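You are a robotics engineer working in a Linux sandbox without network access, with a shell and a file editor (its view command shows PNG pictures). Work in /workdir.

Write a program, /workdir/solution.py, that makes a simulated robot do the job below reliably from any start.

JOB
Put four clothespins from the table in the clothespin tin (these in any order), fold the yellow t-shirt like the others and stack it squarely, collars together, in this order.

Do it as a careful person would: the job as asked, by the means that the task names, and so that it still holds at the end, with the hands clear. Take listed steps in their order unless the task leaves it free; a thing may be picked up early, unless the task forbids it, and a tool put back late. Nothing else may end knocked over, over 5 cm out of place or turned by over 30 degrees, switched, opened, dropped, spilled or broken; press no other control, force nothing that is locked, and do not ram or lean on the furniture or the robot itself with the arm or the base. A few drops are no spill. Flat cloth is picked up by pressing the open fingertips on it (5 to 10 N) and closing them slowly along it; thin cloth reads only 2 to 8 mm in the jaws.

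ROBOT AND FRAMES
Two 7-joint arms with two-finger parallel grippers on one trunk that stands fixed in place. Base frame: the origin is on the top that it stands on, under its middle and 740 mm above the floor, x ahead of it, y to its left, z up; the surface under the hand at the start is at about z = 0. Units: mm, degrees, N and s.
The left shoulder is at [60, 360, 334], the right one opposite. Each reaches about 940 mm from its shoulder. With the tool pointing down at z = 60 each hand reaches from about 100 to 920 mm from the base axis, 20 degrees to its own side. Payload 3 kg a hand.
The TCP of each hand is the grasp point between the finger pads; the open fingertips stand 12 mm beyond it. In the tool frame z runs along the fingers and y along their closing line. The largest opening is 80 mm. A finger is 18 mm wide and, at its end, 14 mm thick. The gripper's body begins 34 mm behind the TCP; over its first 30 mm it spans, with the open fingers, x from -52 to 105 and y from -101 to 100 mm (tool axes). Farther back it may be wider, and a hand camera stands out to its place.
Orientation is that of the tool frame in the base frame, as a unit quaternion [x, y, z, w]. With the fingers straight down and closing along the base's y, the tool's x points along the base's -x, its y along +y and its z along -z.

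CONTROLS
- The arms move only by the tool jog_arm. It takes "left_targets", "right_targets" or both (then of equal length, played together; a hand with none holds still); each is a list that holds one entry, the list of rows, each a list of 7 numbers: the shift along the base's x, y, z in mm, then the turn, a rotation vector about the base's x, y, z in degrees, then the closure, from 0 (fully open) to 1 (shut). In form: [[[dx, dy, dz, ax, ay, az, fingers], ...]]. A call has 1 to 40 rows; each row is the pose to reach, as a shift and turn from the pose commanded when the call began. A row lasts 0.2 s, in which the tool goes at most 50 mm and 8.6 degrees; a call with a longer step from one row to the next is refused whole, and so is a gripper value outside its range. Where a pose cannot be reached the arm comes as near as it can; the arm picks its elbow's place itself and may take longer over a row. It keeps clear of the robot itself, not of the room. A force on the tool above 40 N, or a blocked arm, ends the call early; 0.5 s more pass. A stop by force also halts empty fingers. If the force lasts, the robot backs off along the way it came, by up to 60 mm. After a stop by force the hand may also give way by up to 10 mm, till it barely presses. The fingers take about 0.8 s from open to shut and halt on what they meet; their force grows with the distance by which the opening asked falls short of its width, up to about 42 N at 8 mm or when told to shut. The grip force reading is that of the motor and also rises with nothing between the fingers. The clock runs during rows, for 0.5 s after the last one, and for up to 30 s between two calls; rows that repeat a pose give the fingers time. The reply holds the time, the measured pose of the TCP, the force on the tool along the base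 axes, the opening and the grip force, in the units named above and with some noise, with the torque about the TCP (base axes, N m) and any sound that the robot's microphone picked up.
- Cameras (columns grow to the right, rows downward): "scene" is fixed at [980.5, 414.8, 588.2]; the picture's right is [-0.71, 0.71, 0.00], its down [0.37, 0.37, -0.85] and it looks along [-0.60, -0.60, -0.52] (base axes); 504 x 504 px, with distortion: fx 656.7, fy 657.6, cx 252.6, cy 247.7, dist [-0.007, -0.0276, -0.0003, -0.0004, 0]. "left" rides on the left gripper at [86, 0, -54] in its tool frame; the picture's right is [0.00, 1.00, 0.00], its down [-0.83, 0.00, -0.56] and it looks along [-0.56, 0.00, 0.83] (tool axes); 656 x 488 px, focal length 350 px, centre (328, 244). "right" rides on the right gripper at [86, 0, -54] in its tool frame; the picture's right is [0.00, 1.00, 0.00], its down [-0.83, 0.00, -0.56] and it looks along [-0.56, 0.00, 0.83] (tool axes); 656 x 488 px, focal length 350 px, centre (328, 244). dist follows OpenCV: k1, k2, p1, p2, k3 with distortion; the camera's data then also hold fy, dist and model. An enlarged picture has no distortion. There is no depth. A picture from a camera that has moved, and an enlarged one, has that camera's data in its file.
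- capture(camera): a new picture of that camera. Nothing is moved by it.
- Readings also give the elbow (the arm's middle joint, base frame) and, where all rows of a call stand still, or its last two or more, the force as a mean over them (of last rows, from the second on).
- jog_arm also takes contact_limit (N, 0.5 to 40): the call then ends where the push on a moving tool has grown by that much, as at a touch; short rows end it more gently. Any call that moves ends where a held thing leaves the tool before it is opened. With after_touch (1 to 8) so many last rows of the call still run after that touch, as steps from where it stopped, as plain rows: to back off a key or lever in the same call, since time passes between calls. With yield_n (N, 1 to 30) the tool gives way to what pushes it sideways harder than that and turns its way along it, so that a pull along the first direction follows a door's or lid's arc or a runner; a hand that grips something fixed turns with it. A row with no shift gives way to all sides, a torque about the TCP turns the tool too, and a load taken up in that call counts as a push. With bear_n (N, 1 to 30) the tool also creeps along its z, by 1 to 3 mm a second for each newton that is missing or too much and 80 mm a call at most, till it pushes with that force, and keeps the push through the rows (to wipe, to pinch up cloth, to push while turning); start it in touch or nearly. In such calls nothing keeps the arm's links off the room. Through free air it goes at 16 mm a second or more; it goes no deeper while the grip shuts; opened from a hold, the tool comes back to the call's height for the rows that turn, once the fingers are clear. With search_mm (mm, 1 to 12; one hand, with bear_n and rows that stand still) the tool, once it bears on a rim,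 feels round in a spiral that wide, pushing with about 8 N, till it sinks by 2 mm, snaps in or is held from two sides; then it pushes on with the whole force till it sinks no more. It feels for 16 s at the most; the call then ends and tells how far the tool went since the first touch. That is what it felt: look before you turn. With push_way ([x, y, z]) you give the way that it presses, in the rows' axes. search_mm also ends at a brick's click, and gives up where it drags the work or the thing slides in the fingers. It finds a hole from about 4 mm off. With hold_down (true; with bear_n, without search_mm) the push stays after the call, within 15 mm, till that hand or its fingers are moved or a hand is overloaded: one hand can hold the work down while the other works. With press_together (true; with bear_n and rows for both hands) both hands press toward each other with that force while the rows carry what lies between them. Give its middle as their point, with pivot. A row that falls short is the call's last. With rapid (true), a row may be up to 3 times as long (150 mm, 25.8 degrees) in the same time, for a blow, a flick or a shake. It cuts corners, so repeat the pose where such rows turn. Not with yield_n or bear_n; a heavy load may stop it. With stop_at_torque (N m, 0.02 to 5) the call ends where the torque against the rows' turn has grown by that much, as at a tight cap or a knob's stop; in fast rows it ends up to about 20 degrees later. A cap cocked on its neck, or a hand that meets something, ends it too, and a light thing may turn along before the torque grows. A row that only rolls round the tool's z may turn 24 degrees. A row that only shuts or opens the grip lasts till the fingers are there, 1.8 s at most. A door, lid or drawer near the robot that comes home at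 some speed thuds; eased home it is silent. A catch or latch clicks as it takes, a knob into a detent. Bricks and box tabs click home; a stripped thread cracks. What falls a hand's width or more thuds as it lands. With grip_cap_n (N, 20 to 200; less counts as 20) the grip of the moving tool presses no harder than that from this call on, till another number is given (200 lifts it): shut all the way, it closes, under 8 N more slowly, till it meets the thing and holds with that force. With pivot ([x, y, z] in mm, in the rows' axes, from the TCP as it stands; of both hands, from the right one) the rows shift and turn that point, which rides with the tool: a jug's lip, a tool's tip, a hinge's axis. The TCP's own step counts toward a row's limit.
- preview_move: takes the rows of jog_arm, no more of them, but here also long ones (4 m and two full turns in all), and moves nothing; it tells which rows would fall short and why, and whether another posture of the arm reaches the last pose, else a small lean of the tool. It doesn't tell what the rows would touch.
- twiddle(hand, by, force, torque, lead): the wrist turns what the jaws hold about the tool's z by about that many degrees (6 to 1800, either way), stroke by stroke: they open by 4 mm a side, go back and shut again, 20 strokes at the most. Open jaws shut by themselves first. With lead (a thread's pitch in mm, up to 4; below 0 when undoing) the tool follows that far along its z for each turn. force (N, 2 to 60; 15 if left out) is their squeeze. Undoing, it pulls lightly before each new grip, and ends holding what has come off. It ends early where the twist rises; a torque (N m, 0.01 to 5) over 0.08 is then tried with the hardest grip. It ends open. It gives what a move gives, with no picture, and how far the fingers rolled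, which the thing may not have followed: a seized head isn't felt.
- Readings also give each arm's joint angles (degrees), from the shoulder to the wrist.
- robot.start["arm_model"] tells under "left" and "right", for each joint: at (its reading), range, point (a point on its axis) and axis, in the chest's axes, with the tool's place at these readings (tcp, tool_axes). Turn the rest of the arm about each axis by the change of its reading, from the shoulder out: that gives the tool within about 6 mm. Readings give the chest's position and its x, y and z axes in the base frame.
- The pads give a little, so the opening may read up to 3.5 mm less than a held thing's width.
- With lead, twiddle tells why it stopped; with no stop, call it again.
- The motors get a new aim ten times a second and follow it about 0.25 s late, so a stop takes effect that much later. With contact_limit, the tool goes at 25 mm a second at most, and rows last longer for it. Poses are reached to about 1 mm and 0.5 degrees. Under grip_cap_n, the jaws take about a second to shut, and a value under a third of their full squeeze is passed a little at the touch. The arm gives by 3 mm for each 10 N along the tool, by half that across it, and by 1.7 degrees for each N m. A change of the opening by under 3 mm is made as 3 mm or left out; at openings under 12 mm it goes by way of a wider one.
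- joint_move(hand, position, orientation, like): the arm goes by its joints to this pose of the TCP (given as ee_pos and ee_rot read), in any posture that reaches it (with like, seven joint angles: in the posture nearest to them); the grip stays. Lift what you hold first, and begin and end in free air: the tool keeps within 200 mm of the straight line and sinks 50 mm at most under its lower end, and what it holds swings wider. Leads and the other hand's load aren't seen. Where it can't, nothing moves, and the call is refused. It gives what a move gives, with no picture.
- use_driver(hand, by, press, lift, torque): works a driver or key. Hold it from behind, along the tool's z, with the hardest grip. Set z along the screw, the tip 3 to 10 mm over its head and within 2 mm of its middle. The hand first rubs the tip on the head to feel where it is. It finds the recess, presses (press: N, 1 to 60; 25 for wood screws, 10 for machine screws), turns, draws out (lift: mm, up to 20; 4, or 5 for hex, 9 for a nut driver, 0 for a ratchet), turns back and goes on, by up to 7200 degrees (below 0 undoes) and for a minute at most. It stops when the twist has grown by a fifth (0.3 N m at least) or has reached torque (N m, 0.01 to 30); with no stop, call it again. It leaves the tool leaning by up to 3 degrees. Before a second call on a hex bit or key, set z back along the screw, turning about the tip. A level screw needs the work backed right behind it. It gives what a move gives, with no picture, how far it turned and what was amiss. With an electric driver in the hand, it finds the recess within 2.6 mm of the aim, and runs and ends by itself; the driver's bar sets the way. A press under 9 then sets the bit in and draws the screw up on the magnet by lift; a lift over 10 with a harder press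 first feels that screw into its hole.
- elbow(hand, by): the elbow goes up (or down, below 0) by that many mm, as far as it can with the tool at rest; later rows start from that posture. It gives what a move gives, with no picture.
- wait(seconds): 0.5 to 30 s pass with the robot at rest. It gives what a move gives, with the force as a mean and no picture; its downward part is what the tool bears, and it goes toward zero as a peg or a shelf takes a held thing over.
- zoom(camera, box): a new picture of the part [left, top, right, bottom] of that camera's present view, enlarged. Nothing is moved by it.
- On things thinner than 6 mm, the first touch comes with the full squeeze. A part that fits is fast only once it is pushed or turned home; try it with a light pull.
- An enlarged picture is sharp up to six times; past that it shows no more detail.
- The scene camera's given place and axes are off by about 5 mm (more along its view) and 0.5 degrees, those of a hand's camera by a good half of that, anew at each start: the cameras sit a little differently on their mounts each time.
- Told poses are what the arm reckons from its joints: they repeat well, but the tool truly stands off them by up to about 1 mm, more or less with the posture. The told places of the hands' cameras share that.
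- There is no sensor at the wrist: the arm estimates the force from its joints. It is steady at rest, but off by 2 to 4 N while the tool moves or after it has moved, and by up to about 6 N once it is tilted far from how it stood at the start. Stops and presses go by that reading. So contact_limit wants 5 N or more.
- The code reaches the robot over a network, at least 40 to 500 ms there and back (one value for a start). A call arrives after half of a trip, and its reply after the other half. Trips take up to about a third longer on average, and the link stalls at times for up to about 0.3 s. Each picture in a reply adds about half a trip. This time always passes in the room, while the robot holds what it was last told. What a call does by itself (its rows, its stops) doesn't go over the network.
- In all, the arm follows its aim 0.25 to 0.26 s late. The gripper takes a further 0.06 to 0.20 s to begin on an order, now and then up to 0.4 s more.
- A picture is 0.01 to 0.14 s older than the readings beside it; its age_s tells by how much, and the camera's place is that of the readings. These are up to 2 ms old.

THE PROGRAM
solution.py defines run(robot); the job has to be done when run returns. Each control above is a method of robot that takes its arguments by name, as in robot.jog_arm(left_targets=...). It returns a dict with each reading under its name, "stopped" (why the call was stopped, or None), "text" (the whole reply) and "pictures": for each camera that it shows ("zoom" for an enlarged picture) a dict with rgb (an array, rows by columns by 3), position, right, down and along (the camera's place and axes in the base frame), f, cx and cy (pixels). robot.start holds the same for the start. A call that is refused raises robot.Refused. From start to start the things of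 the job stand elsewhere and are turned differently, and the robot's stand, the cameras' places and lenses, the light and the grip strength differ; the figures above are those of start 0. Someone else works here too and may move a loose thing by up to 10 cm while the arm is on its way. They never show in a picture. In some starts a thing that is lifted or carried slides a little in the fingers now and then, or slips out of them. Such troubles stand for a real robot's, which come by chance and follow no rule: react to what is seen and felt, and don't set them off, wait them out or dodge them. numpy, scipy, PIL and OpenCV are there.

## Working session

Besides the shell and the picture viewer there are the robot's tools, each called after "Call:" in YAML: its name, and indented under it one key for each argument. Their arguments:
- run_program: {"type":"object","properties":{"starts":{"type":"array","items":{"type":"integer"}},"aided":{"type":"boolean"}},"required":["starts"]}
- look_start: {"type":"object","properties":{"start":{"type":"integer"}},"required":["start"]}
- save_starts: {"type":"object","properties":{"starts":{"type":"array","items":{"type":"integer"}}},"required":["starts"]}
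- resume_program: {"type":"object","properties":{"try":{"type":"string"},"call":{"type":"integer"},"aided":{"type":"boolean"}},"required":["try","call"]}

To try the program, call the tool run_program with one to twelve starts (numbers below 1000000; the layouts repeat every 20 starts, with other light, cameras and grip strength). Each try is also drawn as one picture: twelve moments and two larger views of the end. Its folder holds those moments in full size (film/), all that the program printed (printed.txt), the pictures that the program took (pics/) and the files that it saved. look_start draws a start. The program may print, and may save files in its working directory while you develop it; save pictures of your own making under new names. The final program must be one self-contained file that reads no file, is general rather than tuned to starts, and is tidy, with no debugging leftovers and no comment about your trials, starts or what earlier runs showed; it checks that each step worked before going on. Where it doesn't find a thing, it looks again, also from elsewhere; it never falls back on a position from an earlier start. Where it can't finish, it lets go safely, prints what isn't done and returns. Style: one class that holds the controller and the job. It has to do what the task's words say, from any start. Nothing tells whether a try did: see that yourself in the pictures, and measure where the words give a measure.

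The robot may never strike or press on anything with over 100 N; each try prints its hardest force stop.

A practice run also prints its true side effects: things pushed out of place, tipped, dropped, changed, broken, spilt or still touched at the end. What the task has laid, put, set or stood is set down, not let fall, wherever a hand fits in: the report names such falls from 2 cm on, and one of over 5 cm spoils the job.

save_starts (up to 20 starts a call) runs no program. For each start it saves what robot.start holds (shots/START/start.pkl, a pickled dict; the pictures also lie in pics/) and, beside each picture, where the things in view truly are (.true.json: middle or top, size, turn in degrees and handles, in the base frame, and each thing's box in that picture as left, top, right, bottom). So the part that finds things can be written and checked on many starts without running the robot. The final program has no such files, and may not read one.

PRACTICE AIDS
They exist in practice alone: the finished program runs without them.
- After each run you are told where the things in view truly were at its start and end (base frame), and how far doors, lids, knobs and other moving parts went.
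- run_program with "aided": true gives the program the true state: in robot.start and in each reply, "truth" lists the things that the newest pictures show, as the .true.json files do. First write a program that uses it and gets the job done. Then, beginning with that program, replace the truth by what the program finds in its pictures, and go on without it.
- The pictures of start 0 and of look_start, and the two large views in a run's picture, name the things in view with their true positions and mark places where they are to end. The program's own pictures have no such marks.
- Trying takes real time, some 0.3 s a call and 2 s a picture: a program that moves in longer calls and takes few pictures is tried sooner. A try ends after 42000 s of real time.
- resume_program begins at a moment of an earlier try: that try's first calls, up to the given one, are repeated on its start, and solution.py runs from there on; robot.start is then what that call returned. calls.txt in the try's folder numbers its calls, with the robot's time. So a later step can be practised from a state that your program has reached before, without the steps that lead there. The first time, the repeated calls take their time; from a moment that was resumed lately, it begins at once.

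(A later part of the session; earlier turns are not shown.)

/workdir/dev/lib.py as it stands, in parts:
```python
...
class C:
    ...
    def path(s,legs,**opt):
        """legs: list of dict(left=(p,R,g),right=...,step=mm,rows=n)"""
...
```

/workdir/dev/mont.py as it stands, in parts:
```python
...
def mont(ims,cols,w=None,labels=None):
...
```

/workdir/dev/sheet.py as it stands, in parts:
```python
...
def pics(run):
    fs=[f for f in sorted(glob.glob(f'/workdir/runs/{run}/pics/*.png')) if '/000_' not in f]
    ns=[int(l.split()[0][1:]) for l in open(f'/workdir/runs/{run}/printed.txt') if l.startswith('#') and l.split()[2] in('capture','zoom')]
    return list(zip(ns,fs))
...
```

```bash
cd /workdir; sed -n 420,964p dev/job.py
```

```text
            if self.place(hand)[2] < height + 4:
                return True
            self.move({hand: self.above(hand, self.place(hand)[2] + 4)})
        return False

    def take_pin(self, pin):
        """Pick up a pin after a close look at it; tells whether it is in the fingers."""
        yaw = self.nearest(pin[1], 45)
        self.move({'right': dict(at=(*pin[0], 105), yaw=yaw, pitch=0, opening=30)})
        found = self.find_pins(self.look('right'), self.around(pin[0], 90), 1,
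                               yaw + np.arange(-10, 11, 2.0))
        found = [near for near in found if self.within(near[0], pin, (70, 28), 0)]
        if not found:
            return False
        middle, yaw = found[0]
        self.move({'right': dict(at=(*middle, 60), yaw=yaw)}, {'right': dict(at=(*middle, 34))})
        if self.lower('right', TIP + 6):
            self.move({'right': dict(opening=0)}, grip_cap_n=200)
            if 10 < self.width('right') < 21:
                return True
        self.move({'right': dict(opening=30)}, {'right': self.above('right', 90)})
        return False

    def hover_at_tin(self, across, **changes):
        """Bring the right hand over the tin, this far from its middle line, checking where it is."""
        def over(along, height):
            return {'right': dict(at=(*self.world(self.tin, along, across), height),
                                  yaw=self.tin[1], pitch=0, **changes)}

        for _ in range(3):
            self.move({'right': self.above('right', max(self.place('right')[2], 90))}, over(-8, 125))
            tin = self.find_tin(self.look('right'), self.around(self.tin[0], 130), 1)
            if tin and np.linalg.norm(tin[0] - self.tin[0]) < 20:
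                self.tin = tin
                self.move(over(0, 76))
                return
            self.survey_pins()
        raise RuntimeError('the tin is not where it was seen')

    def put_pin(self, count):
        """Set the held pin down in the tin, beside or on those that are there already."""
        self.hover_at_tin(9 if count % 2 else -9)
        if self.width('right') < 10:
            raise RuntimeError('a clothespin slipped out')
        self.lower('right', (35, 35, 40, 49)[min(count, 3)])
        if self.place('right')[2] > 64:
            raise RuntimeError('a clothespin did not go into the tin')
        self.move({'right': dict(opening=22)}, {'right': self.above('right', 100)})

    def fill_tin(self):
        """Put the pins in the tin, until a look from above shows none outside it."""
        pins, missed, placed = [], [], 0
        for _ in range(14):
            try:
                pins = pins or self.survey_pins()
                if not pins and placed < 4:
                    self.move({'right': self.camera_at((560, -60, 540), 24)})
                    pins = self.find_pins(self.look('right'))
                misses = [sum(np.linalg.norm(pin[0] - at) < 15 for at in missed) for pin in pins]
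                if min(misses, default=3) > 2:
                    break
                ease = [self.room_beside(pin, pins[:i] + pins[i + 1:]) - 100 * misses[i]
                        for i, pin in enumerate(pins)]
                pin = pins.pop(int(np.argmax(ease)))
                if self.take_pin(pin):
                    self.put_pin(placed)
                    placed += 1
                else:
                    missed.append(pin[0])
                    pins = []
            except self.errors as trouble:
                print('Clothespins:', trouble)
                self.let_go()
                pins = []
        if placed < 4 and pins:
            raise RuntimeError('a clothespin could not be picked up')
        if placed < 4:
            print('Only %d clothespins were seen to go into the tin, and no other is in view.' % placed)

    def slide_tin(self, middle, heading):
        """Slide the tin by its long wall to a place and heading, and check that it is there."""
        wall = 2 - TIN[1] / 2

        def carry(at, yaw, inland=0):
            at = np.array([at[0], max(at[1], TABLE[2] + inland)])
            return {'right': dict(at=(*self.world((at, yaw), 0, wall), 50), yaw=yaw)}

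        for _ in range(4):
            self.hover_at_tin(wall, opening=24)
            self.tin_home = self.tin_home or self.tin
            if self.lower('right', 50):
                self.move({'right': dict(opening=0)})
                self.move(carry(*self.tin, 105), carry(middle, heading, 105), carry(middle, heading),
                          {'right': dict(opening=22)}, step=30)
                self.tin = middle, heading
            self.move({'right': self.above('right', 110)},
                      {'right': self.camera_at((max(middle[0], 400) + 30, middle[1] + 30, 360), 24)})
            tin = self.find_tin(self.look('right'))
            if tin:
                self.tin = tin
            else:
                self.survey_pins()
            if np.linalg.norm(self.tin[0] - middle) < 15 and abs(self.tin[1] - heading) < 10:
                return
        raise RuntimeError('the tin could not be moved')

    # ------------------------------------------------------------------ the pile

    def look_at_pile(self):
        """Find the pile anew: by its blue shirt, or by the yellow one once that lies on it."""
        near = self.pile[0] if self.pile else np.array([530, 520])
        self.withdraw('right')
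        for shift, height in (((0, 0), 480), ((-30, -90), 570), ((-30, 90), 570)):
            over = np.clip(near - (20, 0), (450, 70), (565, 600)) + shift
            self.move({'left': self.camera_at((*over, height), 16)})
            picture = self.look('left')
            if self.pile_under_shirt:
                offset, turn = self.pile_under_shirt
                top = self.rectangle(self.find_shirt(picture, PILE_HEIGHT + 15)[0], self.pile[1])[0]
                pile = self.world(top, *offset), top[1] + turn
            else:
                pile = self.find_pile(picture)
            if pile:
                self.pile = pile
                return
        raise RuntimeError('the pile is not in view')

    def push_pile(self, middle, heading):
        """Push the bottom shirt's side with open fingers, steering it toward a place and heading.

        A push from the right begins with the right hand, and then ends where that hand's reach does.
        """
        start, facing = self.pile
        turn = 90 * np.sign(self.local(middle, self.pile)[1])
        length = np.linalg.norm(middle - start)
        curve = CubicHermiteSpline([0, 1], [start, middle],
                                   [length * self.way(end + turn) for end in (facing, heading)])
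        hand = 'right' if start[1] < min(middle[1], 190) else 'left'
        shares = [share for share in np.linspace(0, 1, int(length / 20) + 2)
                  if hand == 'left' or curve(share)[1] < 250]

        def behind(share, gap=0, height=19):
            push = self.heading(curve(share, 1))
            at = curve(share) - (PILE[1] / 2 + 12 + gap) * self.way(push)
            return {hand: dict(at=(*at, height), yaw=self.nearest(push + 180, 0, 360),
                               pitch=30, opening=80)}

        self.withdraw(OTHER[hand])
        self.move(behind(0, 40, 190), behind(0, 40, 80), behind(0, 40, 50))
        self.move(behind(0, 40), behind(0, 15), step=20)
        for _ in range(5):
            free = self.move(*map(behind, shares), contact_limit=15)
            ways = [behind(share)[hand]['at'] - self.place(hand) for share in shares]
            shares = shares[np.linalg.norm(ways, axis=1).argmin():]
            self.move(behind(shares[0], 25))
            if free:
                break
        self.move(behind(shares[0], 25, 190))
        self.pile = curve(shares[0]), self.nearest(self.heading(curve(shares[0], 1)) - turn, 180, 360)
        self.look_at_pile()

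    def move_pile(self, middle, heading):
        """Push the pile sideways until it is seen to stand near enough to a place and heading."""
        self.look_at_pile()
        self.pile_home = self.pile_home or self.pile
        for _ in range(6):
            along, across = self.local(self.pile[0], (middle, heading))
            if abs(along) < 24 and abs(across) < 18 and abs(self.pile[1] - heading) < 12:
                return
            if abs(across) > max(18, abs(along) * (1 if abs(across) > 150 else 2)):
                self.push_pile(middle, heading)
            else:
                self.push_pile(self.world(self.pile, 0, np.copysign(170, self.pile[0][1] - 300)), self.pile[1])
        raise RuntimeError('the pile could not be moved')

    # ------------------------------------------------------------------ handling cloth

    def overview(self, height=5, view=(480, 70, 590), pitch=24):
        """Clear the hands away and find the shirt from above."""
        self.withdraw(*SIDE)
        self.move({'left': self.camera_at(view, pitch)})
        return self.find_shirt(self.look('left'), height)

    def tip(self, cloth, heading, inset=20):
        """A spot just inside the cloth's farthest point along a heading."""
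        reach = cloth @ self.way(heading)
        ends = cloth[reach > reach.max() - 3]
        end = ends[np.linalg.norm(ends - ends.mean(0), axis=1).argmin()]
        inward = self.heading(cloth[np.linalg.norm(cloth - end, axis=1) < 45].mean(0) - end)
        return end + inset * self.way(inward)

    def check_hold(self, *hands):
        if min(map(self.width, hands)) < 0.8:
            raise RuntimeError('the cloth is not in the fingers')

    def pinch(self, spots, height=0, opening=36, toward=np.zeros(2)):
        """Pinch up cloth at {hand: (place, yaw, pitch)}; tells whether every hand holds some.

        With a direction given, the finger on that side stands still and the other one gathers.
        """
        def over(height, apart=0, least=0):
            return {hand: dict(at=(max(at[0], least), at[1] + apart * SIDE[hand], height), yaw=yaw,
                               pitch=pitch, opening=opening) for hand, (at, yaw, pitch) in spots.items()}

        legs = [over(height + 85), over(height + TIP + 8)]
        if len(spots) == 2 and min(self.place(hand)[2] for hand in SIDE) > 200:
            legs.insert(0, over(200, max(0, 280 + spots['right'][0][1] - spots['left'][0][1]), 440))
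        self.move(*legs)
        gaps = [opening] * (5 if height else 2) + [*np.linspace(opening, 12, 5), 0]
        rows = [[*(toward * (opening - max(gap, 5)) / 2 + 0.2 * (i % 2)), 0, 0, 0, 0, 1 - gap / 80]
                for i, gap in enumerate(gaps)]
        self.jog({hand: rows for hand in spots}, bear_n=8)
        for hand in spots:
            self.aim[hand].update(at=self.place(hand), opening=0)
        if min(map(self.width, spots)) > 1.75:
            return True
        self.release(*spots)
        return False

    def release(self, *hands, stroke=np.zeros(2)):
        """Open the fingers and lift them off the cloth, first stroking down what they gathered."""
        self.move({hand: dict(opening=34) for hand in hands},
                  *({hand: dict(at=np.add(self.aim[hand]['at'], shift)) for hand in hands}
                    for shift in ((*stroke, 8), (0, 0, 85))))

    def pinch_pair(self, left, right, **how):
        """Pinch a spot with each hand, the fingers closing across the line between them.

        A hand leans to make room for the other arm over it, to reach far, to keep its wrist bent
        where it is near, or to keep its camera off the tin.
        """
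        heading = self.nearest(self.heading(left - right), 90, 360)
        spots = {}
        for hand, at, other in (('left', left, right), ('right', right, left)):
            reach = np.linalg.norm(at - SHOULDER[:2] * (1, SIDE[hand]))
            pitch = np.interp(reach, (350, 410, 765, 800), (10, 0, 0, 12))
            if self.within(at, self.tin, TIN, 120):
                pitch = 14
            elif other[0] - at[0] > 150:
                pitch = -12
            spots[hand] = at, heading - 90 - 90 * SIDE[hand], pitch
        return self.pinch(spots, **how)

    def take(self, one, other, slant=None):
        """Pinch two spots, the left hand the one that lies farther along a slant.

        With no slant given, where one spot lies behind the other the arm from across takes it.
        """
        slant = slant or (-0.3 * np.sign(one[1] + other[1]), 1)
        left, right = (one, other) if (one - other) @ slant > 0 else (other, one)
        if not self.pinch_pair(left, right):
            raise RuntimeError('the fingers missed the cloth')

    def held_line(self):
        """The middle between the hands, their distance, and the heading from right to left."""
        left, right = self.place('left')[:2], self.place('right')[:2]
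        return ((left + right) / 2, np.linalg.norm(left - right),
                self.nearest(self.heading(left - right), 90, 360))

    def pair(self, span, x, y, height, heading=90):
        """An aim for both hands with their cameras outward."""
        return {hand: dict(at=(*((x, y) + side * span / 2 * self.way(heading)), height),
                           yaw=heading - 90 - 90 * side, pitch=None) for hand, side in SIDE.items()}

    def hang(self, height, longest):
        """Lift what both hands hold until it hangs across the robot's front, and pull it taut."""
        middle, span, heading = self.held_line()
        poses = np.linspace((*middle, 60, heading), (450, 0, height, 90), 4)[1:]
        self.move({hand: self.above(hand, 60) for hand in SIDE},
                  *(self.pair(span, *pose) for pose in poses))
        if longest > span + 10:
            taut = not self.move(self.pair(longest, 450, 0, height), contact_limit=5)
            span = self.held_line()[1] - 15 if taut else longest
        self.check_hold(*SIDE)
        return span

    def lay(self, span, *path):
        """Take what both hands hold through poses (x, y, height, heading) and let it go."""
        self.move(*(self.pair(span, *pose) for pose in path))
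        self.release(*SIDE)

    # ------------------------------------------------------------------ spreading the shirt

    def lay_strip(self, hand):
        """Hang the shirt from one hand and lay it out across the table, the other hand looking."""
        side, other = SIDE[hand], OTHER[hand]
        self.move({hand: self.above(hand, 200, pitch=None), other: self.aside(other, 90)},
                  {hand: dict(at=(560, -side * 235, 530), yaw=-side * 90),
                   other: dict(at=(470, -side * 520, 270))},
                  {hand: dict(at=(560, side * 20, 275))},
                  {hand: dict(at=(560, side * 280, 26)),
                   other: dict(at=(560, -side * 220, 400), yaw=side * 90, pitch=0)})
        self.check_hold(hand)
        return self.find_shirt(self.look(other))[0]

    def hold_longest(self, cloth):
        """Take the lowest point in turns, until the hands hold the shirt's far-apart ends."""
        hand, other = 'left', 'right'
        if len(cloth) * 4 < 45e3:
            self.move({hand: dict(at=(*cloth.mean(0), 170), yaw=0, pitch=0, opening=50)},
                      {hand: self.above(hand, 75)}, {hand: dict(opening=0)})
        if not 0.5 < self.width(hand) < 35 or self.aim[hand]['opening']:
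            self.move({hand: self.above(hand, max(self.place(hand)[2], 170), opening=40)})
            self.pinch({hand: (self.tip(cloth, 90), -90, 0)})
        for turn in range(4):
            self.check_hold(hand)
            cloth = self.lay_strip(hand)
            for inset in (20, 32):
                outward = 90 * SIDE[other]
                if self.pinch({other: (self.tip(cloth, outward, inset), -outward, 0)}):
                    break
            else:
                break
            if turn and self.held_line()[1] > 450 - 20 * turn:
                return
            self.release(hand)
            hand, other = other, hand
        raise RuntimeError('the ends of the shirt were not found')

    def open_up(self, cloth):
        """Lay the shirt out by its longest diagonal, then by one end and a third corner."""
        self.hold_longest(cloth)
        span = self.hang(330, self.held_line()[1] + 30)
        self.lay(span, (230, 0, 360), (310, 0, 280), (620, 0, 70), (680, 0, 22))
        cloth = self.overview()[0]
        third = self.tip(cloth, 180)
        end = max(self.tip(cloth, 70), self.tip(cloth, -70), key=lambda end: abs(end[1] - third[1]))
        self.take(third, end)
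        span = self.hang(370, min(490, self.held_line()[1] + 50))
        self.lay(span, (200, 0, 400), (260, 0, 320), (560, 0, 70), (620, 0, 22))

    def lay_by_hem(self, cloth, frame, face_up):
        """Take the hem's corners and draw the shirt onto the table, face down and hem near.

        Where that would leave it face up, it is set down sideways and the hands change corners.
        """
        hem = cloth[self.local(cloth, frame)[:, 0] < 130]
        self.take(*(self.tip(hem, frame[1] + 135 * side, 22) for side in (1, -1)))
        _, span, heading = self.held_line()
        span = self.hang(430, 330 if span < 275 else 0)
        if (self.way(frame[1]) @ self.way(heading - 90) > 0) == face_up:
            self.lay(span, (470, -20, 430, 135), (480, -110, 380, 170), (480, -120, 200, 170),
                     (480, 50, 22, 170))
            cloth = self.overview()[0]
            reach = cloth @ self.way(80)
            hem = cloth[reach > reach.max() - 90]
            self.take(*(self.tip(hem, heading, 22) for heading in (35, 125)), slant=(1, 0))
            span = self.hang(430, 330 if self.held_line()[1] < 275 else 0)
        self.lay(span, (770, 0, 460), (765, 0, 350), (410, 0, 70), (295, 0, 22))

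    def lay_by_shoulders(self, frame, short):
        """Take the shoulders and lay the shirt down again, so that its hem can fall open."""
        self.take(*(self.world(frame, SHIRT[4, 0] - short - 16, 128 * side) for side in (1, -1)))
        span = self.hang(400, 0)
        self.lay(span, (215, 0, 400), (275, 0, 320), (580, 0, 70), (640, 0, 22))

    def spread(self):
        """Work on the shirt until it lies flat and face down; gives its places and its frame."""
        tries = 0
        for _ in range(12):
            try:
                cloth, face_up = self.overview()
                frame, rating = self.find_hem(cloth)
                short, sides, top = self.flaws(cloth, frame)
                in_place = abs(frame[0] - (275, 0)).max() < 45 and abs(frame[1]) < 15
                squared = in_place and rating > 0.85 and not face_up and top < 16
                if squared and short < 22 + 8 * tries and sides < 14 + 3 * tries:
                    return cloth, frame
                tries = tries + 1 if rating > 0.58 and tries < 4 else 0
                if not tries:
                    self.open_up(cloth)
                elif squared:
                    self.lay_by_shoulders(frame, short)
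                else:
                    self.lay_by_hem(cloth, frame, face_up)
            except self.errors as trouble:
                print('Spreading the shirt:', trouble)
                self.let_go()
        raise RuntimeError('the shirt could not be spread out')

    # ------------------------------------------------------------------ folding and stacking

    def fold_over(self, creases, inward, height, rise):
        """Take what each hand holds along an arc to its mirror place over a crease, and let it go."""
        def arc(hand, angle):
            start = self.place(hand)
            radius = (creases[hand] - start[:2]) @ inward
            return start + (*(inward * radius * (1 - np.cos(angle))),
                            (height - start[2]) * angle / np.pi + rise * radius * np.sin(angle))

        self.move(*({hand: dict(at=arc(hand, angle)) for hand in SIDE}
                    for angle in np.linspace(0, np.pi, 9)[1:]), step=36)
        self.check_hold(*SIDE)
        self.release(*SIDE, stroke=35 * inward)

    def fold_side(self, cloth, frame, hand, crease):
        """Fold the sleeve and hem corner on a hand's side over a line this far from the middle."""
        side = SIDE[hand]
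        flat = self.local(cloth, frame) * (1, side)
        inward = self.way(frame[1] - 90 * side)
        for inset in (8, 16, 24):
            grips = {hand: self.tip(flat[abs(flat[:, 0] - 310) < 60], 90, inset + 8),
                     OTHER[hand]: (22, self.edge(flat[:, ::-1], 22) - inset)}
            if self.pinch({each: (self.world(frame, along, side * across), frame[1], 0)
                           for each, (along, across) in grips.items()}, opening=30, toward=inward):
                self.fold_over({hand: self.world(frame, 0, side * (crease + 4)),
                                OTHER[hand]: self.world(frame, 0, side * (crease - 4))}, inward, 26, 0.7)
                return self.overview(8)[0]
        raise RuntimeError('the fingers missed the side of the shirt')

    def take_end(self, cloth, heading, depth, height):
        """Gather the corners of the end from which the cloth runs along a heading, this deep."""
        frame = np.zeros(2), heading
        flat = self.local(cloth, frame)
        middle = np.median(flat[flat[:, 0] < flat[:, 0].min() + 100, 1])
        ends = [-self.edge(flat * (-1, 1), middle + 66 * side) for side in (1, -1)]
        for depth in (depth, depth + 6, depth + 14):
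            spots = [self.world(frame, end + depth / 2 - 4, middle + 73 * side)
                     for end, side in zip(ends, (1, -1))]
            if self.pinch_pair(*sorted(spots, key=lambda spot: -spot[1]), height=height,
                               opening=depth + 8, toward=self.way(heading)):
                return depth
        raise RuntimeError('the fingers missed the end of the shirt')

    def fold_down(self, cloth, frame):
        """Take the shoulders and bring the collar over the hem, so that the front lies on top."""
        collar = self.local(cloth, frame)[:, 0].max()
        depth = self.take_end(cloth, frame[1] + 180, 32, 5)
        self.fold_over(dict.fromkeys(SIDE, self.world(frame, collar - PILE[0] + 3 - depth / 2, 0)),
                       -self.way(frame[1]), 34, 0.88)

    def fold(self, cloth, frame):
        """Fold the sides in, to the width of the others, and then the shirt in half."""
        crease = PILE[1] / 2
        for hand, side in SIDE.items():
            cloth = self.fold_side(cloth, frame, hand, crease)
            flat = self.local(cloth, frame)[:, ::-1] * (side, 1)
            reach = np.array([self.edge(flat, along) for along in range(30, 371, 20)])
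            if abs(reach - crease).max() > 28:
                raise RuntimeError('a side of the shirt did not fold in')
            crease = PILE[1] - np.median(reach)
        self.fold_down(cloth, frame)

    def neat(self, cloth, face_up):
        """Whether the shirt lies front up with the size of the others and nothing sticking out."""
        frame, size = self.rectangle(cloth, 180)
        flat = self.local(cloth, frame)[:, ::-1]
        sides = np.array([[self.edge(flat * (side, 1), along) for along in range(-90, 71, 8)]
                          for side in (1, -1)])
        return (face_up and abs(size - PILE).max() < 23 and len(cloth) * 4 > 0.84 * size.prod()
                and (sides.max(1) - np.median(sides, 1)).max() < 12)

    def find_folded(self):
        """The places that the shirt covers, if it lies neatly folded in front of the robot."""
        cloth, face_up = self.overview(15, (400, 70, 540))
        return cloth if self.neat(cloth, face_up) and cloth[:, 0].max() < 540 else None

    def slide_on_pile(self, cloth):
        """Push the pile behind the folded shirt, take that by its fold and draw it up onto the pile."""
        frame, size = self.rectangle(cloth, 180)
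        self.move_pile(self.world(frame, -(size[0] + PILE[0]) / 2 - 50, 0), frame[1])
        cloth = self.overview(15, (400, 70, 540))[0]
        inset = self.take_end(cloth, self.pile[1], 26, 10) - 9 + (PILE[0] - size[0]) / 2
        middle, span, facing = self.held_line()
        poses = [(*middle, 55, facing)]
        poses += [(*self.world(self.pile, inset - PILE[0] / 2 + ahead, 0), PILE_HEIGHT + above,
                   self.pile[1] - 90) for ahead, above in ((210, 72), (60, 70), (15, 45), (0, 28))]
        self.move(*(self.pair(span, *pose) for pose in poses), step=22)
        self.check_hold(*SIDE)
        self.release(*SIDE)

    def check_stack(self):
        """Make sure that the shirt lies neatly on the pile and along its edges."""
        cloth, face_up = self.overview(PILE_HEIGHT + 15, (565, 70, 480), 16)
        top = self.rectangle(cloth, self.pile[1])[0]
        self.pile_under_shirt = self.local(self.pile[0], top), self.pile[1] - top[1]
        flat = self.local(cloth, self.pile)
        misses = flat.max(0) - np.divide(PILE, 2), flat.min(0) + np.divide(PILE, 2)
        if not self.neat(cloth, face_up) or np.abs(misses).max() > 22:
            raise RuntimeError('the shirt does not lie squarely on the pile')

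    def clear_pile(self):
        """Draw the shirt off the pile if it lies on it, and push the pile back to its place."""
        self.pile_under_shirt = None
        for _ in range(3):
            cloth = self.overview(PILE_HEIGHT)[0]
            if self.within(cloth, self.pile, PILE, 0).sum() < 200:
                return self.move_pile(*self.pile_home)
            spot = self.tip(cloth, 0, 35)
            if self.pinch({'left': (spot, -90, 0)}, height=PILE_HEIGHT + 10):
                self.move({'left': dict(at=(*spot, 330), pitch=None)}, {'left': dict(at=(330, 0, 330))},
                          {'left': dict(at=(330, 0, 30))})
                self.release('left')
        raise RuntimeError('the shirt could not be taken off the pile')

    def stack_shirt(self):
        """Fold the shirt and stack it, beginning anew where that does not come out neatly."""
        self.slide_tin(TIN_PARK, 0)
        folded = None
        for tries_left in range(4, -1, -1):
            try:
                if folded is None:
                    if self.pile_home:
                        self.clear_pile()
                    self.fold(*self.spread())
                    folded = self.find_folded()
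                if folded is None:
                    raise RuntimeError('it is not folded like the others')
                self.slide_on_pile(folded)
                return self.check_stack()
            except self.errors as trouble:
                if not tries_left:
                    raise
                print('Folding the shirt:', trouble)
                self.let_go()
                if folded is not None:
                    folded = self.find_folded()

    # ------------------------------------------------------------------ the job

    def attempt(self, undone, step, *arguments):
        """Do a step; where it fails, let go and say what is not done."""
        try:
            step(*arguments)
            return True
        except self.errors as trouble:
            print('Not done: %s (%s).' % (undone, trouble))
        try:
            self.let_go()
        except self.errors as trouble:
            print('The hands could not be taken clear (%s).' % trouble)
        return False

    def run(self):
        if self.attempt('the clothespins, and the shirt after them', self.fill_tin):
            self.attempt('folding and stacking the shirt', self.stack_shirt)
            if self.pile_home:
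                self.attempt('putting the pile back', self.move_pile, *self.pile_home)
            if self.tin_home:
                self.attempt('putting the tin back', self.slide_tin, *self.tin_home)
            self.attempt('taking the hands clear', self.withdraw, *SIDE)


def run(robot):
    Housework(robot).run()
```

```bash
cd /workdir; cat dev/tail.py dev/exp9.py dev/exp10.py dev/exp8.py dev/sheet.py; ls runs/013_start96 runs/013_start96/film; grep -v "^#" runs/013_start96/printed.txt
```

```text
# ======================= development tail =======================
import time, sys
np.set_printoptions(precision=0, suppress=True, linewidth=220)


class Logged:
    def __init__(s, r, quiet=False):
        s.r = r; s.start = r.start; s.Refused = r.Refused; s.n = 0; s.truth = s.old = None; s.quiet = quiet; s.t0 = time.time()

    def __getattr__(s, name):
        def call(**kw):
            t = time.time(); out = getattr(s.r, name)(**kw); s.n += 1
            f = sys._getframe(1); who = []
            while f and len(who) < 2:
                if f.f_code.co_name not in ('jog', 'move', 'look', 'call', 'lower'): who.append(f.f_code.co_name)
                f = f.f_back
            line = f"#{s.n} {who[0]} {name} real{time.time()-t:.0f} "
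            for o in out.get('truth', []):
                if o['name'] == 'yellow t-shirt':
                    s.truth = o
                    if name == 'capture': line += f"own {np.array(o['own_corners']).astype(int).tolist()} neck {o['neck']} open {o['lies_open']} " + str({k: v for k, v in o.items() if k not in ('own_corners', 'neck', 'lies_open', 'name', 'box')}) if o != s.old else ''
                    s.old = o
            if 'clock' in out:
                hs = [h for h in SIDE if h + '_targets' in kw or kw.get('hand') == h]
                line += f"t={out['clock']} " + (f"{len(kw[hs[0]+'_targets'][0])}r " if name == 'jog_arm' else '') + str({k: v for k, v in kw.items() if 'targets' not in k} or '')
                for h in hs: line += f" {h[0].upper()}{np.array(out[h+'_ee_pos'])} w{out[h+'_grip_width']} F{np.array(out[h+'_wrist_force'])} j{np.array(out[h+'_joint angles'])}"
                line += ' ' + str(out['stopped'] or '') + ' ' + ' | '.join(l for l in out['text'].split('\n') if l and not l.startswith(('left_', 'right_', 'clock', 'chest', 'left joints', 'right joints')))[:400]
            if not s.quiet: print(line, flush=True)
            return out
        return call


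class OutOfTime(BaseException):
    pass


class Exp(Housework):
    LIMIT = 950

    def jog(self, rows, **options):
        if self.now['clock'] > self.LIMIT: raise OutOfTime
        return super().jog(rows, **options)

    def find_hem(self, cloth):
        fr, sc = super().find_hem(cloth); print('HEM', fr, round(float(sc), 2), np.round(self.flaws(cloth, fr)), 'area', len(cloth) * 4); return fr, sc

    def find_shirt(self, *a):
        cloth, up = super().find_shirt(*a); fr, size = self.rectangle(cloth, 180)
        print('SHIRT up', up, 'rect', fr[0], round(float(fr[1])), size, round(len(cloth) * 4 / size.prod(), 2)); return cloth, up

    def look_at_pile(self):
        super().look_at_pile(); print('PILE', self.pile[0], round(float(self.pile[1])))

    def fold_side(self, cloth, frame, hand, crease):
        cloth = super().fold_side(cloth, frame, hand, crease); flat = self.local(cloth, frame)[:, ::-1] * (SIDE[hand], 1)
        print('REACH', round(crease), np.array([self.edge(flat, along) for along in range(30, 371, 20)])); return cloth

    def check_stack(self):
        try: super().check_stack()
        finally: print('STACK', self.pile_under_shirt)

    def run(self, pins=True):
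        try:
            if not pins:
                self.tin = TIN_PARK, 0; self.fill_tin = lambda: None; self.slide_tin = lambda *a: None
            super().run(); print('END', self.now['clock'])
        except OutOfTime:
            print('OUT OF TIME')
        except Exception:
            import traceback; traceback.print_exc(file=sys.stdout)


def run(robot):
    Exp(Logged(robot)).run()


class OutOfTime(BaseException):
    pass


class Exp(Housework):
    LIMIT = 800

    def jog(self, rows, **options):
        if self.now['clock'] > self.LIMIT: raise OutOfTime
        return super().jog(rows, **options)

    def find_hem(self, cloth):
        fr, sc = super().find_hem(cloth); print('HEM', fr, round(float(sc), 2), np.round(self.flaws(cloth, fr)), 'area', len(cloth) * 4); return fr, sc

    def find_shirt(self, *a):
        cloth, up = super().find_shirt(*a); fr, size = self.rectangle(cloth, 180)
        print('SHIRT up', up, 'rect', fr[0], round(float(fr[1])), size, round(len(cloth) * 4 / size.prod(), 2)); return cloth, up

    def look_at_pile(self):
        super().look_at_pile(); print('PILE', self.pile[0], round(float(self.pile[1])))

    def fold_side(self, cloth, frame, hand, crease):
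        cloth = super().fold_side(cloth, frame, hand, crease); flat = self.local(cloth, frame)[:, ::-1] * (SIDE[hand], 1)
        print('REACH', round(crease), np.array([self.edge(flat, along) for along in range(30, 371, 20)])); return cloth

    def check_stack(self):
        try: super().check_stack()
        finally: print('STACK', self.pile_under_shirt)

    def run(self, pins=True):
        try:
            if not pins:
                self.tin = TIN_PARK, 0; self.fill_tin = lambda: None; self.slide_tin = lambda *a: None
            super().run(); print('END', self.now['clock'])
        except OutOfTime:
            print('OUT OF TIME')
        except Exception:
            import traceback; traceback.print_exc(file=sys.stdout)


def run(robot):
    Exp(Logged(robot)).run()


Exp9 = Exp
import inspect, textwrap


class Exp(Exp9):
    def spread(self):
        r = self.robot.r
        U = r.c.UV; r.c.x[:, :2] = self.local(U[:, 1::-1], (0, r.rs.uniform(-5, 5))) + (276, 0); r.c.x[:, 2] = 4.5 - U[:, 2] * 1.6; r.awake = 0.5
        self.count = getattr(self, 'count', 0) + 1
        cloth = self.overview()[0]; return cloth, self.find_hem(cloth)[0]

    exec(textwrap.dedent(inspect.getsource(Housework.fold) if 0 else open('/workdir/dev/job.py').read().split('    def fold(self')[1].split('    def neat')[0].join(['    def fold(self', ''])).replace('raise RuntimeError', 'print').replace('crease = PILE[1] - np.median(reach)', 'pass'))

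    def neat(self, cloth, up):
        print('NEAT', super().neat(cloth, up)); return abs(self.rectangle(cloth, 180)[1] - PILE).max() < 45

    def check_stack(self):
        try: super().check_stack()
        except RuntimeError as e:
            print(e)
            if self.count == 1 and self.robot.r.seed % 2: raise


class Exp(Housework):
    def __init__(self, robot):
        sys.path.insert(0, '/workdir/dev')
        from realpics import load
        first = {hand: load(f'/workdir/runs/008_start3/pics/000_{hand}.png') for hand in SIDE}
        robot.start = dict(robot.start, pictures=first)
        if 'left_ee_pos' not in robot.start: robot.start = dict(robot.wait(seconds=0.5), pictures=first)
        super().__init__(robot)
        for hand in SIDE: self.aim[hand]['opening'] = float(round(self.width(hand)))
        self.tin = np.array([365., -347]), 0

    def packet(self, cloth, heading):
        fr, size = self.rectangle(cloth, heading); print('PACKET', fr, size, round(len(cloth) * 4 / size.prod(), 2)); return fr

    def overview(self, *a):
        out = super().overview(*a); self.robot.capture(camera='scene'); return out

    def pinch(self, *a, **k):
        print('PINCH', a); ok = super().pinch(*a, **k); self.robot.capture(camera='left'); self.robot.capture(camera='right'); return ok

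    def release(self, *hands):
        self.robot.capture(camera='left'); self.robot.capture(camera='scene'); super().release(*hands)

    def fold(self, cloth, frame):
        crease = PILE[1] / 2
        for hand, side in SIDE.items():
            cloth = self.fold_side(cloth, frame, hand, crease)
            flat = self.local(cloth, frame)[:, ::-1] * (side, 1)
            reach = [self.edge(flat, along) for along in range(30, 371, 20)]; print('REACH', crease, np.array(reach))
            crease = (crease + PILE[1] - np.median(reach)) / 2
        return self.packet(self.fold_down(cloth, frame), frame[1] + 180)

    def run(self):
        try:
            self.withdraw(*SIDE)
            cloth = self.overview()[0]; frame, rating = self.find_hem(cloth); print('HEM', frame, rating, self.flaws(cloth, frame))
            packet = self.fold(cloth, frame)
            self.look_at_pile(); home = self.pile
            self.move_pile(self.world(packet, -PILE[0] - 50, 0), packet[1]); print('pile', home, self.pile)
            self.slide_on_pile(self.overview(15, (420, 70, 540))[0])
            self.packet(self.overview(60, (550, 70, 480))[0], self.pile[1])
            self.look_at_pile(); self.move_pile(*home); print('pile', self.pile)
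            self.withdraw(*SIDE)
        except Exception:
            import traceback; traceback.print_exc(file=sys.stdout)


def run(robot):
    Exp(Logged(robot)).run()
"""python3 dev/sheet.py run first last [cols]: left/right pictures of a run, numbered like printed.txt"""
import sys,glob,re,cv2,os;sys.path.insert(0,'/workdir/dev')
from mont import mont
def pics(run):
    fs=[f for f in sorted(glob.glob(f'/workdir/runs/{run}/pics/*.png')) if '/000_' not in f]
    ns=[int(l.split()[0][1:]) for l in open(f'/workdir/runs/{run}/printed.txt') if l.startswith('#') and l.split()[2] in('capture','zoom')]
    return list(zip(ns,fs))
if __name__=='__main__':
    out=[]
    for a in sys.argv[2:]:
        run,lo,hi=a.split(':'); run=glob.glob(f'/workdir/runs/*_start{run}')[-1].split('/')[-1]
        out+=[(f'{run[9:]}#{n}',cv2.imread(f)[:340,110:550]) for n,f in pics(run) if int(lo)<=n<=int(hi)]
    c=int(sys.argv[1]); cv2.imwrite('/tmp/a.png',mont([p for n,p in out],c,1920//c,[n for n,p in out]))
runs/013_start96:
calls.txt
film
film.png
pics
printed.txt
solution.py

runs/013_start96/film:
00_0s.png
01_26s.png
02_43s.png
03_74s.png
04_94s.png
05_122s.png
06_149s.png
07_189s.png
08_238s.png
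09_298s.png
10_368s.png
11_435s.png
SHIRT up False rect [497. 181.] 136 [201. 180.] 0.78
HEM (array([385., 172.]), np.float64(41.0)) -0.21 [ 263.  197. 1162.] area 28164
SHIRT up False rect [552.   5.] 192 [185. 379.] 0.76
SHIRT up False rect [558.   4.] 174 [179. 396.] 0.7
SHIRT up False rect [546.   1.] 178 [289. 518.] 0.64
SHIRT up False rect [474.   3.] 177 [330. 498.] 0.69
HEM (array([309.,  -3.]), np.float64(-2.0)) 1.09 [88.  7. 20.] area 112708
SHIRT up False rect [482.   6.] 181 [438. 402.] 0.79
HEM (array([263.,   3.]), np.float64(2.0)) 1.06 [-9.  6.  8.] area 138444
SHIRT up False rect [479. -41.] 180 [438. 298.] 0.84
REACH 94 [94. 95. 96. 98. 97. 98. 98. 97. 96. 97. 97. 96. 95. 95. 92. 93. 93. 90.]
SHIRT up False rect [478.  14.] 182 [444. 189.] 0.94
REACH 93 [91. 91. 92. 92. 91. 92. 91. 90. 90. 91. 90. 88. 87. 88. 88. 87. 88. 87.]
SHIRT up True rect [340.   9.] 180 [228. 194.] 0.92
PILE [475. 546.] 206
PILE [625.  17.] 181
SHIRT up True rect [340.  10.] 180 [228. 192.] 0.93
SHIRT up True rect [627.  17.] 180 [222. 190.] 0.95
STACK (array([2., 0.]), np.float64(1.1934894323349))
SHIRT up True rect [628.  18.] 179 [222. 191.] 0.94
PILE [625.  18.] 180
SHIRT up True rect [604. 239.] 189 [223. 193.] 0.93
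PILE [602. 239.] 190
SHIRT up True rect [480. 556.] 201 [224. 195.] 0.92
PILE [478. 555.] 202
END 435.3
```

View /workdir/runs/013_start96/film.png

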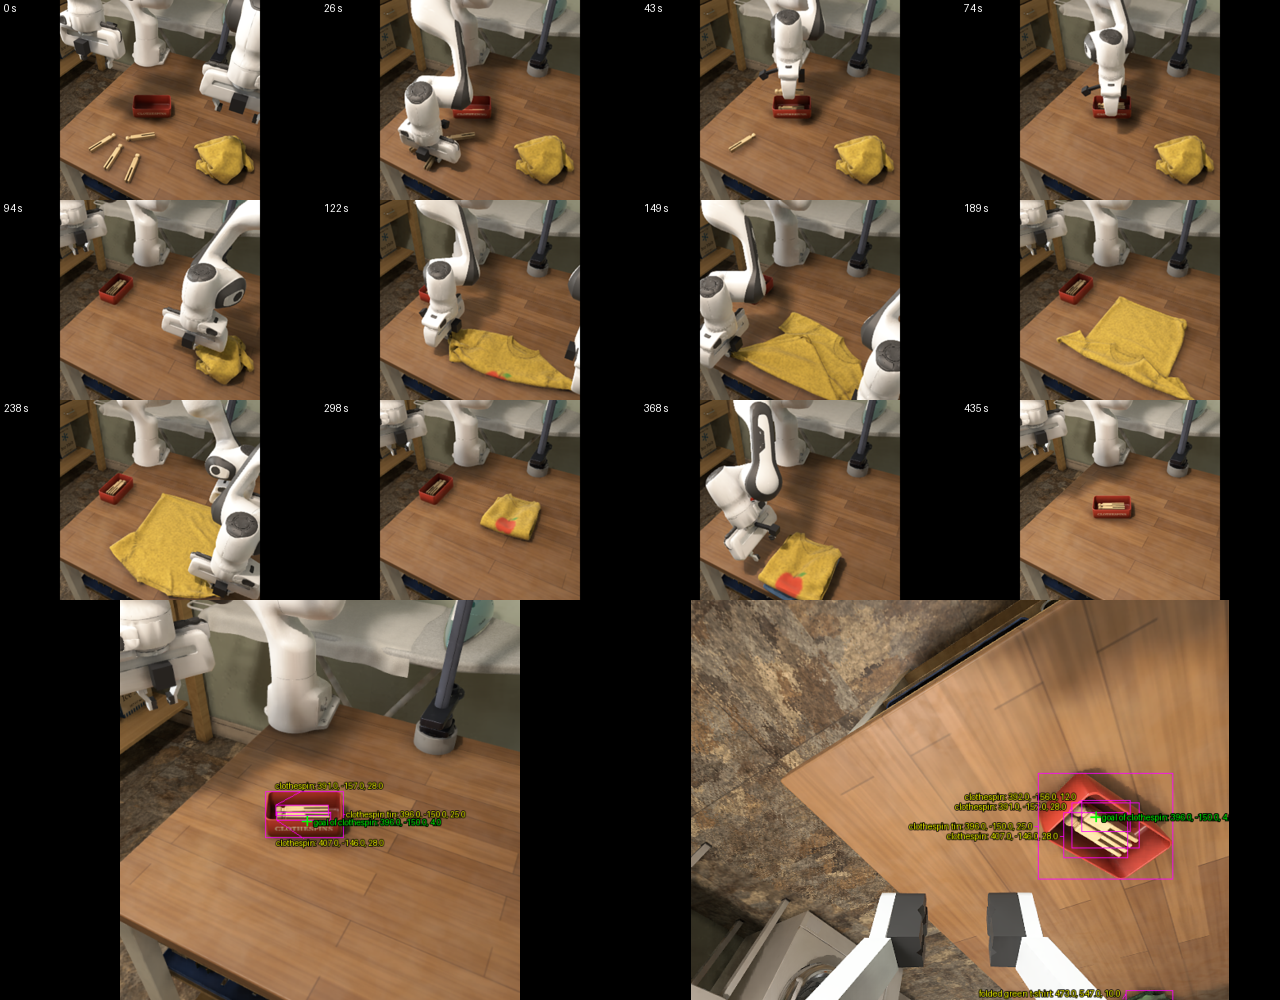

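```bash
cd /workdir; cat dev/mont.py; python3 - <<'E'
import sys;sys.path.insert(0,'dev')
from sheet import pics
for r in ('96','93','82','83','88'):
    print(r,[n for n,f in pics('013_start'+r)])
E
cut -c1-200 runs/013_start93/printed.txt | sed -n 95,150p
```

```text
import sys,cv2,numpy as np
def mont(ims,cols,w=None,labels=None):
    out=[]
    for i,im in enumerate(ims):
        if isinstance(im,str): im=cv2.imread(im)
        if im.ndim==2: im=cv2.cvtColor(im,cv2.COLOR_GRAY2BGR)
        if w: im=cv2.resize(im,(w,int(im.shape[0]*w/im.shape[1])),interpolation=cv2.INTER_AREA)
        im=im.copy()
        if labels: cv2.putText(im,str(labels[i]),(4,16),0,0.55,(0,0,0),3);cv2.putText(im,str(labels[i]),(4,16),0,0.55,(255,255,255),1)
        out.append(im)
    H=max(i.shape[0] for i in out);W=max(i.shape[1] for i in out)
    rows=(len(out)+cols-1)//cols
    M=np.zeros((rows*H,cols*W,3),np.uint8)
    for i,im in enumerate(out):
        M[(i//cols)*H:(i//cols)*H+im.shape[0],(i%cols)*W:(i%cols)*W+im.shape[1]]=im
    return M
if __name__=='__main__':
    o,cols,w=sys.argv[1],int(sys.argv[2]),int(sys.argv[3]); fs=sys.argv[4:]
    import os
    cv2.imwrite(o,mont(fs,cols,w,[os.path.basename(f)[:-4] for f in fs]))
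96 [2, 4, 9, 14, 19, 24, 29, 34, 39, 44, 46, 52, 55, 61, 66, 75, 86, 95, 102, 109, 116, 118, 125, 128, 136, 138, 147, 154, 156, 162]
93 [2, 4, 9, 14, 19, 24, 29, 34, 39, 44, 46, 52, 55, 61, 66, 71, 82, 91, 99, 106, 113, 120, 124, 129, 134, 139, 149, 160, 166, 171, 181, 190, 200, 210, 217, 224, 231, 235, 247, 252, 257, 266, 276, 284, 291, 298, 306, 310]
82 [2, 4, 10, 12, 17, 22, 27, 32, 37, 42, 47, 52, 54, 60, 63, 69, 74, 79, 90, 100, 105, 110, 119, 130, 135, 140, 150, 161, 169, 179, 186, 193, 200, 202, 211, 214, 221, 225, 228, 236, 238, 247, 254, 257, 263, 268, 278, 287, 295, 304, 314]
83 [2, 4, 6, 8, 13, 18, 23, 28, 33, 38, 43, 48, 50, 52, 58, 60, 66, 70, 76, 81, 86, 96, 105, 114, 121, 128, 138, 143, 148, 153, 163, 172, 180, 187, 194, 201, 205, 210, 215, 225, 235, 243, 250, 257, 270, 275, 280, 290, 300, 308, 315, 322, 332, 336, 341, 346]
88 [2, 4, 9, 11, 16, 21, 26, 31, 36, 41, 46, 51, 53, 59, 62, 68, 73, 78, 88, 97, 102, 107, 112, 123, 132, 143, 154, 166, 172, 177, 182, 192, 201, 209, 220, 227, 234, 242, 244, 253, 256, 264, 266, 277, 292, 303, 305, 311]
#89 withdraw jog_arm real23 t=216.3 6r  L[480. 380. 269.] w33.9 F[ 0. -0.  0.] j[-12. -17.   9. 147.   4.  50. -66.] R[ 480. -380.  270.] w33.9 F[ 2. -0. -1.] j[ -5. -17.   2. 147.   1.  50. -63.]  
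#90 overview jog_arm real8 t=218.9 9r  L[536.  70. 506.] w33.9 F[ 1. -2. -1.] j[  4.  19.  30.  68.   4. 116.  36.]  
#91 overview capture real2 
SHIRT up False rect [470. -11.] 178 [345. 462.] 0.71
HEM (array([310.,  26.]), np.float64(-8.0)) 1.1 [81.  8. 34.] area 113268
#92 pinch jog_arm real24 t=225.0 19r  L[346. 160.  20.] w36.8 F[-1. -1.  0.] j[  5.  20.  23. 154. -58.  20. -14.] R[ 313. -113.   20.] w36.8 F[1. 0. 0.] j[ 22.  19.  17. 154. -40.  19.  -5.]  
#93 pinch jog_arm real242 t=233.7 8r {'bear_n': 8} L[347. 162.  16.] w4.1 F[ 0. -1.  3.] j[  6.  21.  22. 154. -60.  20. -13.] R[ 314. -113.   15.] w4.3 F[0. 0. 6.] j[ 23.  20.  15. 154. -43.  18.  -4
#94 hang jog_arm real100 t=237.3 10r  L[450. 139. 428.] w4.1 F[-0. -0. -1.] j[ -2. -23.  27. 126.  10.  76. -70.] R[ 449. -138.  427.] w4.1 F[ 1. -1. -0.] j[ 11. -21.  16. 126.   6.  75. -65.]  
#95 lay jog_arm real143 t=243.6 24r  L[295. 139.  23.] w4.1 F[2. 1. 0.] j[ 32.  16.   1. 164. -41.   0. -16.] R[ 295. -140.   22.] w4.1 F[2. 1. 0.] j[ 39.  16.  -3. 165. -25.  -2. -28.]  
#96 release jog_arm real28 t=245.5 4r  L[295. 139. 106.] w33.9 F[ 0. -2.  0.] j[ 15.  -8.  33. 170.  15.  17. -57.] R[ 294. -139.  107.] w34.2 F[ 1. -0. -1.] j[ 20.  -8.  27. 170.  12.  17. -55.]  
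#97 withdraw jog_arm real8 t=248.6 8r  L[479. 379. 270.] w33.9 F[ 0. -1. -0.] j[-11. -18.   8. 147.   3.  50. -65.] R[ 480. -380.  270.] w34.2 F[ 1.  0. -0.] j[ -2. -17.  -0. 147.  -0.  50. -62.]  
#98 overview jog_arm real10 t=251.3 9r  L[537.  70. 506.] w33.9 F[ 2.  0. -1.] j[  5.  20.  29.  67.   4. 116.  35.]  
#99 overview capture real2 
SHIRT up False rect [485.  -1.] 180 [434. 418.] 0.77
HEM (array([268.,  -6.]), np.float64(2.0)) 1.09 [-3.  6. 14.] area 138832
#100 pinch jog_arm real58 t=259.5 20r  L[596. 191.  20.] w29.9 F[-1. -1.  0.] j[  4.  35.  12. 122. -17.  24.  32.] R[285. 149.  19.] w31.3 F[ 1. -1. -0.] j[ 41.  37.  23. 122. -33.  26.  87.]  
#101 pinch jog_arm real62 t=261.9 8r {'bear_n': 8} L[598. 179.  15.] w4.1 F[-2.  2.  8.] j[  5.  37.  12. 120. -17.  24.  33.] R[286. 138.  14.] w3.8 F[1. 2. 8.] j[ 40.  37.  22. 124. -33.  24.  87.] 
#102 fold_over jog_arm real64 t=264.2 8r  L[601.  28.  22.] w4.1 F[-1. -0.  0.] j[ 19.  43.  13. 106. -16.  33.  44.] R[289.  30.  23.] w3.8 F[ 1. -0.  1.] j[ 33.  27.  20. 142. -34.  16.  82.]  
#103 release jog_arm real50 t=266.6 4r  L[603.  29. 111.] w34.2 F[ 0. -1. -1.] j[ 17.  33.  15. 107. -13.  42.  41.] R[290.  32. 111.] w33.6 F[-1. -1. -0.] j[ 22.  12.  36. 146. -16.  26.  70.]  
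#104 withdraw jog_arm real8 t=269.7 11r  L[480. 381. 270.] w34.2 F[-2. -0.  0.] j[-12. -17.  10. 147.   4.  50. -66.] R[ 479. -381.  270.] w33.6 F[ 1.  0. -0.] j[ -1. -17.  -2. 147.  -1.  50. -62.]  
#105 overview jog_arm real7 t=273.0 9r  L[536.  71. 506.] w34.2 F[ 1.  1. -1.] j[  4.  19.  30.  68.   4. 115.  36.]  
#106 overview capture real2 
SHIRT up False rect [484. -60.] 181 [436. 303.] 0.81
REACH 94 [87. 86. 87. 87. 88. 90. 89. 88. 89. 89. 88. 87. 88. 88. 87. 89. 88. 85.]
#107 pinch jog_arm real53 t=279.4 17r  L[ 295. -149.   20.] w31.0 F[-1. -2. -1.] j[ 38.  38.  24. 121. -34.  27.  90.] R[ 618. -191.   21.] w29.6 F[-0.  0. -1.] j[ 13.  37.   4. 118.  -6.  26.  19.]  
#108 pinch jog_arm real66 t=282.2 8r {'bear_n': 8} L[ 295. -139.   15.] w2.9 F[-1. -1.  7.] j[ 38.  38.  24. 123. -34.  25.  90.] R[ 620. -178.   16.] w2.9 F[ 1. -4.  9.] j[ 14.  38.   4. 116.  -6.  2
#109 fold_over jog_arm real73 t=284.7 8r  L[292. -62.  22.] w2.6 F[ 1. -2.  0.] j[ 33.  30.  23. 136. -35.  19.  88.] R[613. -18.  22.] w2.6 F[ 1. -2. -0.] j[ 27.  44.   5. 102.  -6.  34.  33.]  
#110 release jog_arm real61 t=286.7 4r  L[292. -66. 111.] w33.6 F[-2. -0. -0.] j[ 23.  16.  36. 140. -20.  29.  77.] R[614. -19. 110.] w33.6 F[ 1.  0. -0.] j[ 26.  34.   6. 104.  -5.  42.  33.]  
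#111 withdraw jog_arm real18 t=289.8 12r  L[480. 381. 270.] w33.6 F[-1. -0. -2.] j[ -3. -17.  -0. 147.   0.  50. -64.] R[ 480. -380.  270.] w33.6 F[0. 0. 0.] j[  1. -17.  -4. 147.  -1.  50. -62.]  
#112 overview jog_arm real7 t=292.6 9r  L[536.  69. 506.] w33.6 F[ 2. -1. -1.] j[ 11.  18.  20.  67.   6. 116.  34.]  
#113 overview capture real2 
SHIRT up False rect [480.  -6.] 182 [439. 198.] 0.94
REACH 101 [107. 106. 105. 105. 106. 105. 104. 104. 105. 104. 104. 105. 104. 104. 105. 106. 105. 103.]
#114 pinch jog_arm real27 t=297.3 17r  L[674.  72.  24.] w39.7 F[-1. -1. -1.] j[  8.  50.  19.  94. -22.  40. -46.] R[688. -72.  25.] w39.7 F[ 0. -1. -0.] j[ 20.  50.   5.  91.  -7.  40. -67.]  
#115 pinch jog_arm real78 t=300.2 11r {'bear_n': 8} L[658.  72.  17.] w2.3 F[ 2. -1.  7.] j[  8.  49.  19.  97. -23.  37. -45.] R[673. -73.  16.] w2.6 F[ 3. -0.  8.] j[ 20.  49.   6.  95.  -7.  36. -6
#116 fold_over jog_arm real166 t=305.6 23r  L[250.  58.  30.] w2.3 F[-1. -1.  0.] j[ 29.  18.  18. 158. -45.   8.   7.] R[245. -88.  29.] w2.6 F[ 0. -1.  0.] j[ 43.  15.   4. 164. -32.   2. -16.]  
#117 release jog_arm real59 t=307.7 4r  L[251.  58. 118.] w34.2 F[-1. -2. -1.] j[ 13.  -7.  48. 164.  14.  21. -36.] R[246. -88. 118.] w34.5 F[ 2. -0. -1.] j[ 33.  -9.  26. 168.  12.  20. -48.]  
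#118 withdraw jog_arm real10 t=311.2 10r  L[481. 379. 270.] w34.2 F[-2. -1.  0.] j[-14. -17.  12. 147.   4.  50. -66.] R[ 480. -379.  270.] w34.5 F[ 0. -0.  0.] j[  0. -17.  -3. 147.  -1.  50. -62.]  
#119 overview jog_arm real8 t=313.5 8r  L[456.  70. 456.] w34.2 F[ 2. -1. -2.] j[ -5.   1.  36.  98.  12. 102.  32.]  
#120 overview capture real3 
SHIRT up True rect [344. -17.] 176 [234. 250.] 0.81
Folding the shirt: it is not folded like the others
#121 let_go jog_arm real4 t=315.2 3r  L[457.  71. 456.] w34.2 F[-0. -0.  0.] j[ -7. -16.  38. 114.  10.  80.  28.] R[ 480. -380.  270.] w34.5 F[1. 0. 0.] j[  0. -17.  -3. 147.  -1.  50. -62.]  
#122 withdraw jog_arm real7 t=317.6 8r  L[479. 380. 270.] w34.2 F[-1. -1. -1.] j[ -7. -18.   5. 147.   2.  50. -65.]  
#123 overview jog_arm real10 t=320.9 9r  L[538.  70. 505.] w34.2 F[ 1. -1. -1.] j[  8.  19.  25.  68.   5. 115.  35.]  
#124 overview capture real2 
SHIRT up True rect [342. -19.] 176 [237. 254.] 0.81
HEM (array([457., -59.]), np.float64(-180.0)) 0.23 [ 196.   96. 1208.] area 48816
#125 hold_longest jog_arm real9 t=324.7 1r  L[536.  70. 506.] w40.3 F[ 3. -1. -1.] j[  8.  19.  25.  68.   5. 116.  34.]  
#126 pinch jog_arm real49 t=328.7 14r  L[369.  84.  22.] w34.5 F[-0. -2.  6.] j[ 19.  23.  16. 149. -34.  10. -23.]  
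#127 pinch jog_arm real134 t=331.8 8r {'bear_n': 8} L[369.  84.  22.] w3.8 F[-0. -2.  8.] j[ 19.  23.  15. 149. -34.  10. -23.]  
#128 lay_strip jog_arm real204 t=339.5 31r  L[561. 280.  24.] w3.5 F[ 0. -2.  0.] j[-14.  31.  19. 132. -28.  21. -61.] R[ 560. -222.  400.] w34.5 F[ 1. -0. -0.] j[ 13.  -7.   3. 117.   0.  70. -75.] 
#129 lay_strip capture real8 
SHIRT up False rect [563.  68.] 189 [177. 274.] 0.8
#130 pinch jog_arm real89 t=343.3 10r  R[578. -45.  20.] w34.5 F[ 0. -2.  1.] j[ 24.  40.   7. 112.  -9.  28. -53.]  
#131 pinch jog_arm real155 t=348.0 8r {'bear_n': 8} R[578. -44.  16.] w5.2 F[ 1. -0.  8.] j[ 24.  40.   7. 112.  -9.  28. -53.]  
```

```bash
cd /workdir; rm -f /tmp/a.png; cat > /tmp/m1.py <<'E'
import sys,cv2;sys.path.insert(0,'dev')
from sheet import pics
from mont import mont
def get(r,n): return cv2.imread(dict(pics('013_start'+r))[n])
ims=[];lab=[]
for r,n,box in [('96',95,(170,30,490,310)),('96',109,(170,30,490,310)),('96',116,(170,50,490,330)),('96',156,(170,20,490,300)),
                ('93',99,(170,30,490,310)),('93',106,(170,30,490,310)),('93',113,(170,30,490,310)),('93',120,(170,50,490,330))]:
    im=get(r,n)[box[1]:box[3],box[0]:box[2]]; ims.append(cv2.resize(im,None,fx=1.5,fy=1.5,interpolation=cv2.INTER_CUBIC)); lab.append(f'{r}#{n}')
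cv2.imwrite('/tmp/a.png',mont(ims,4,None,lab))
E
python3 /tmp/m1.py
```

```text
(no output)
```

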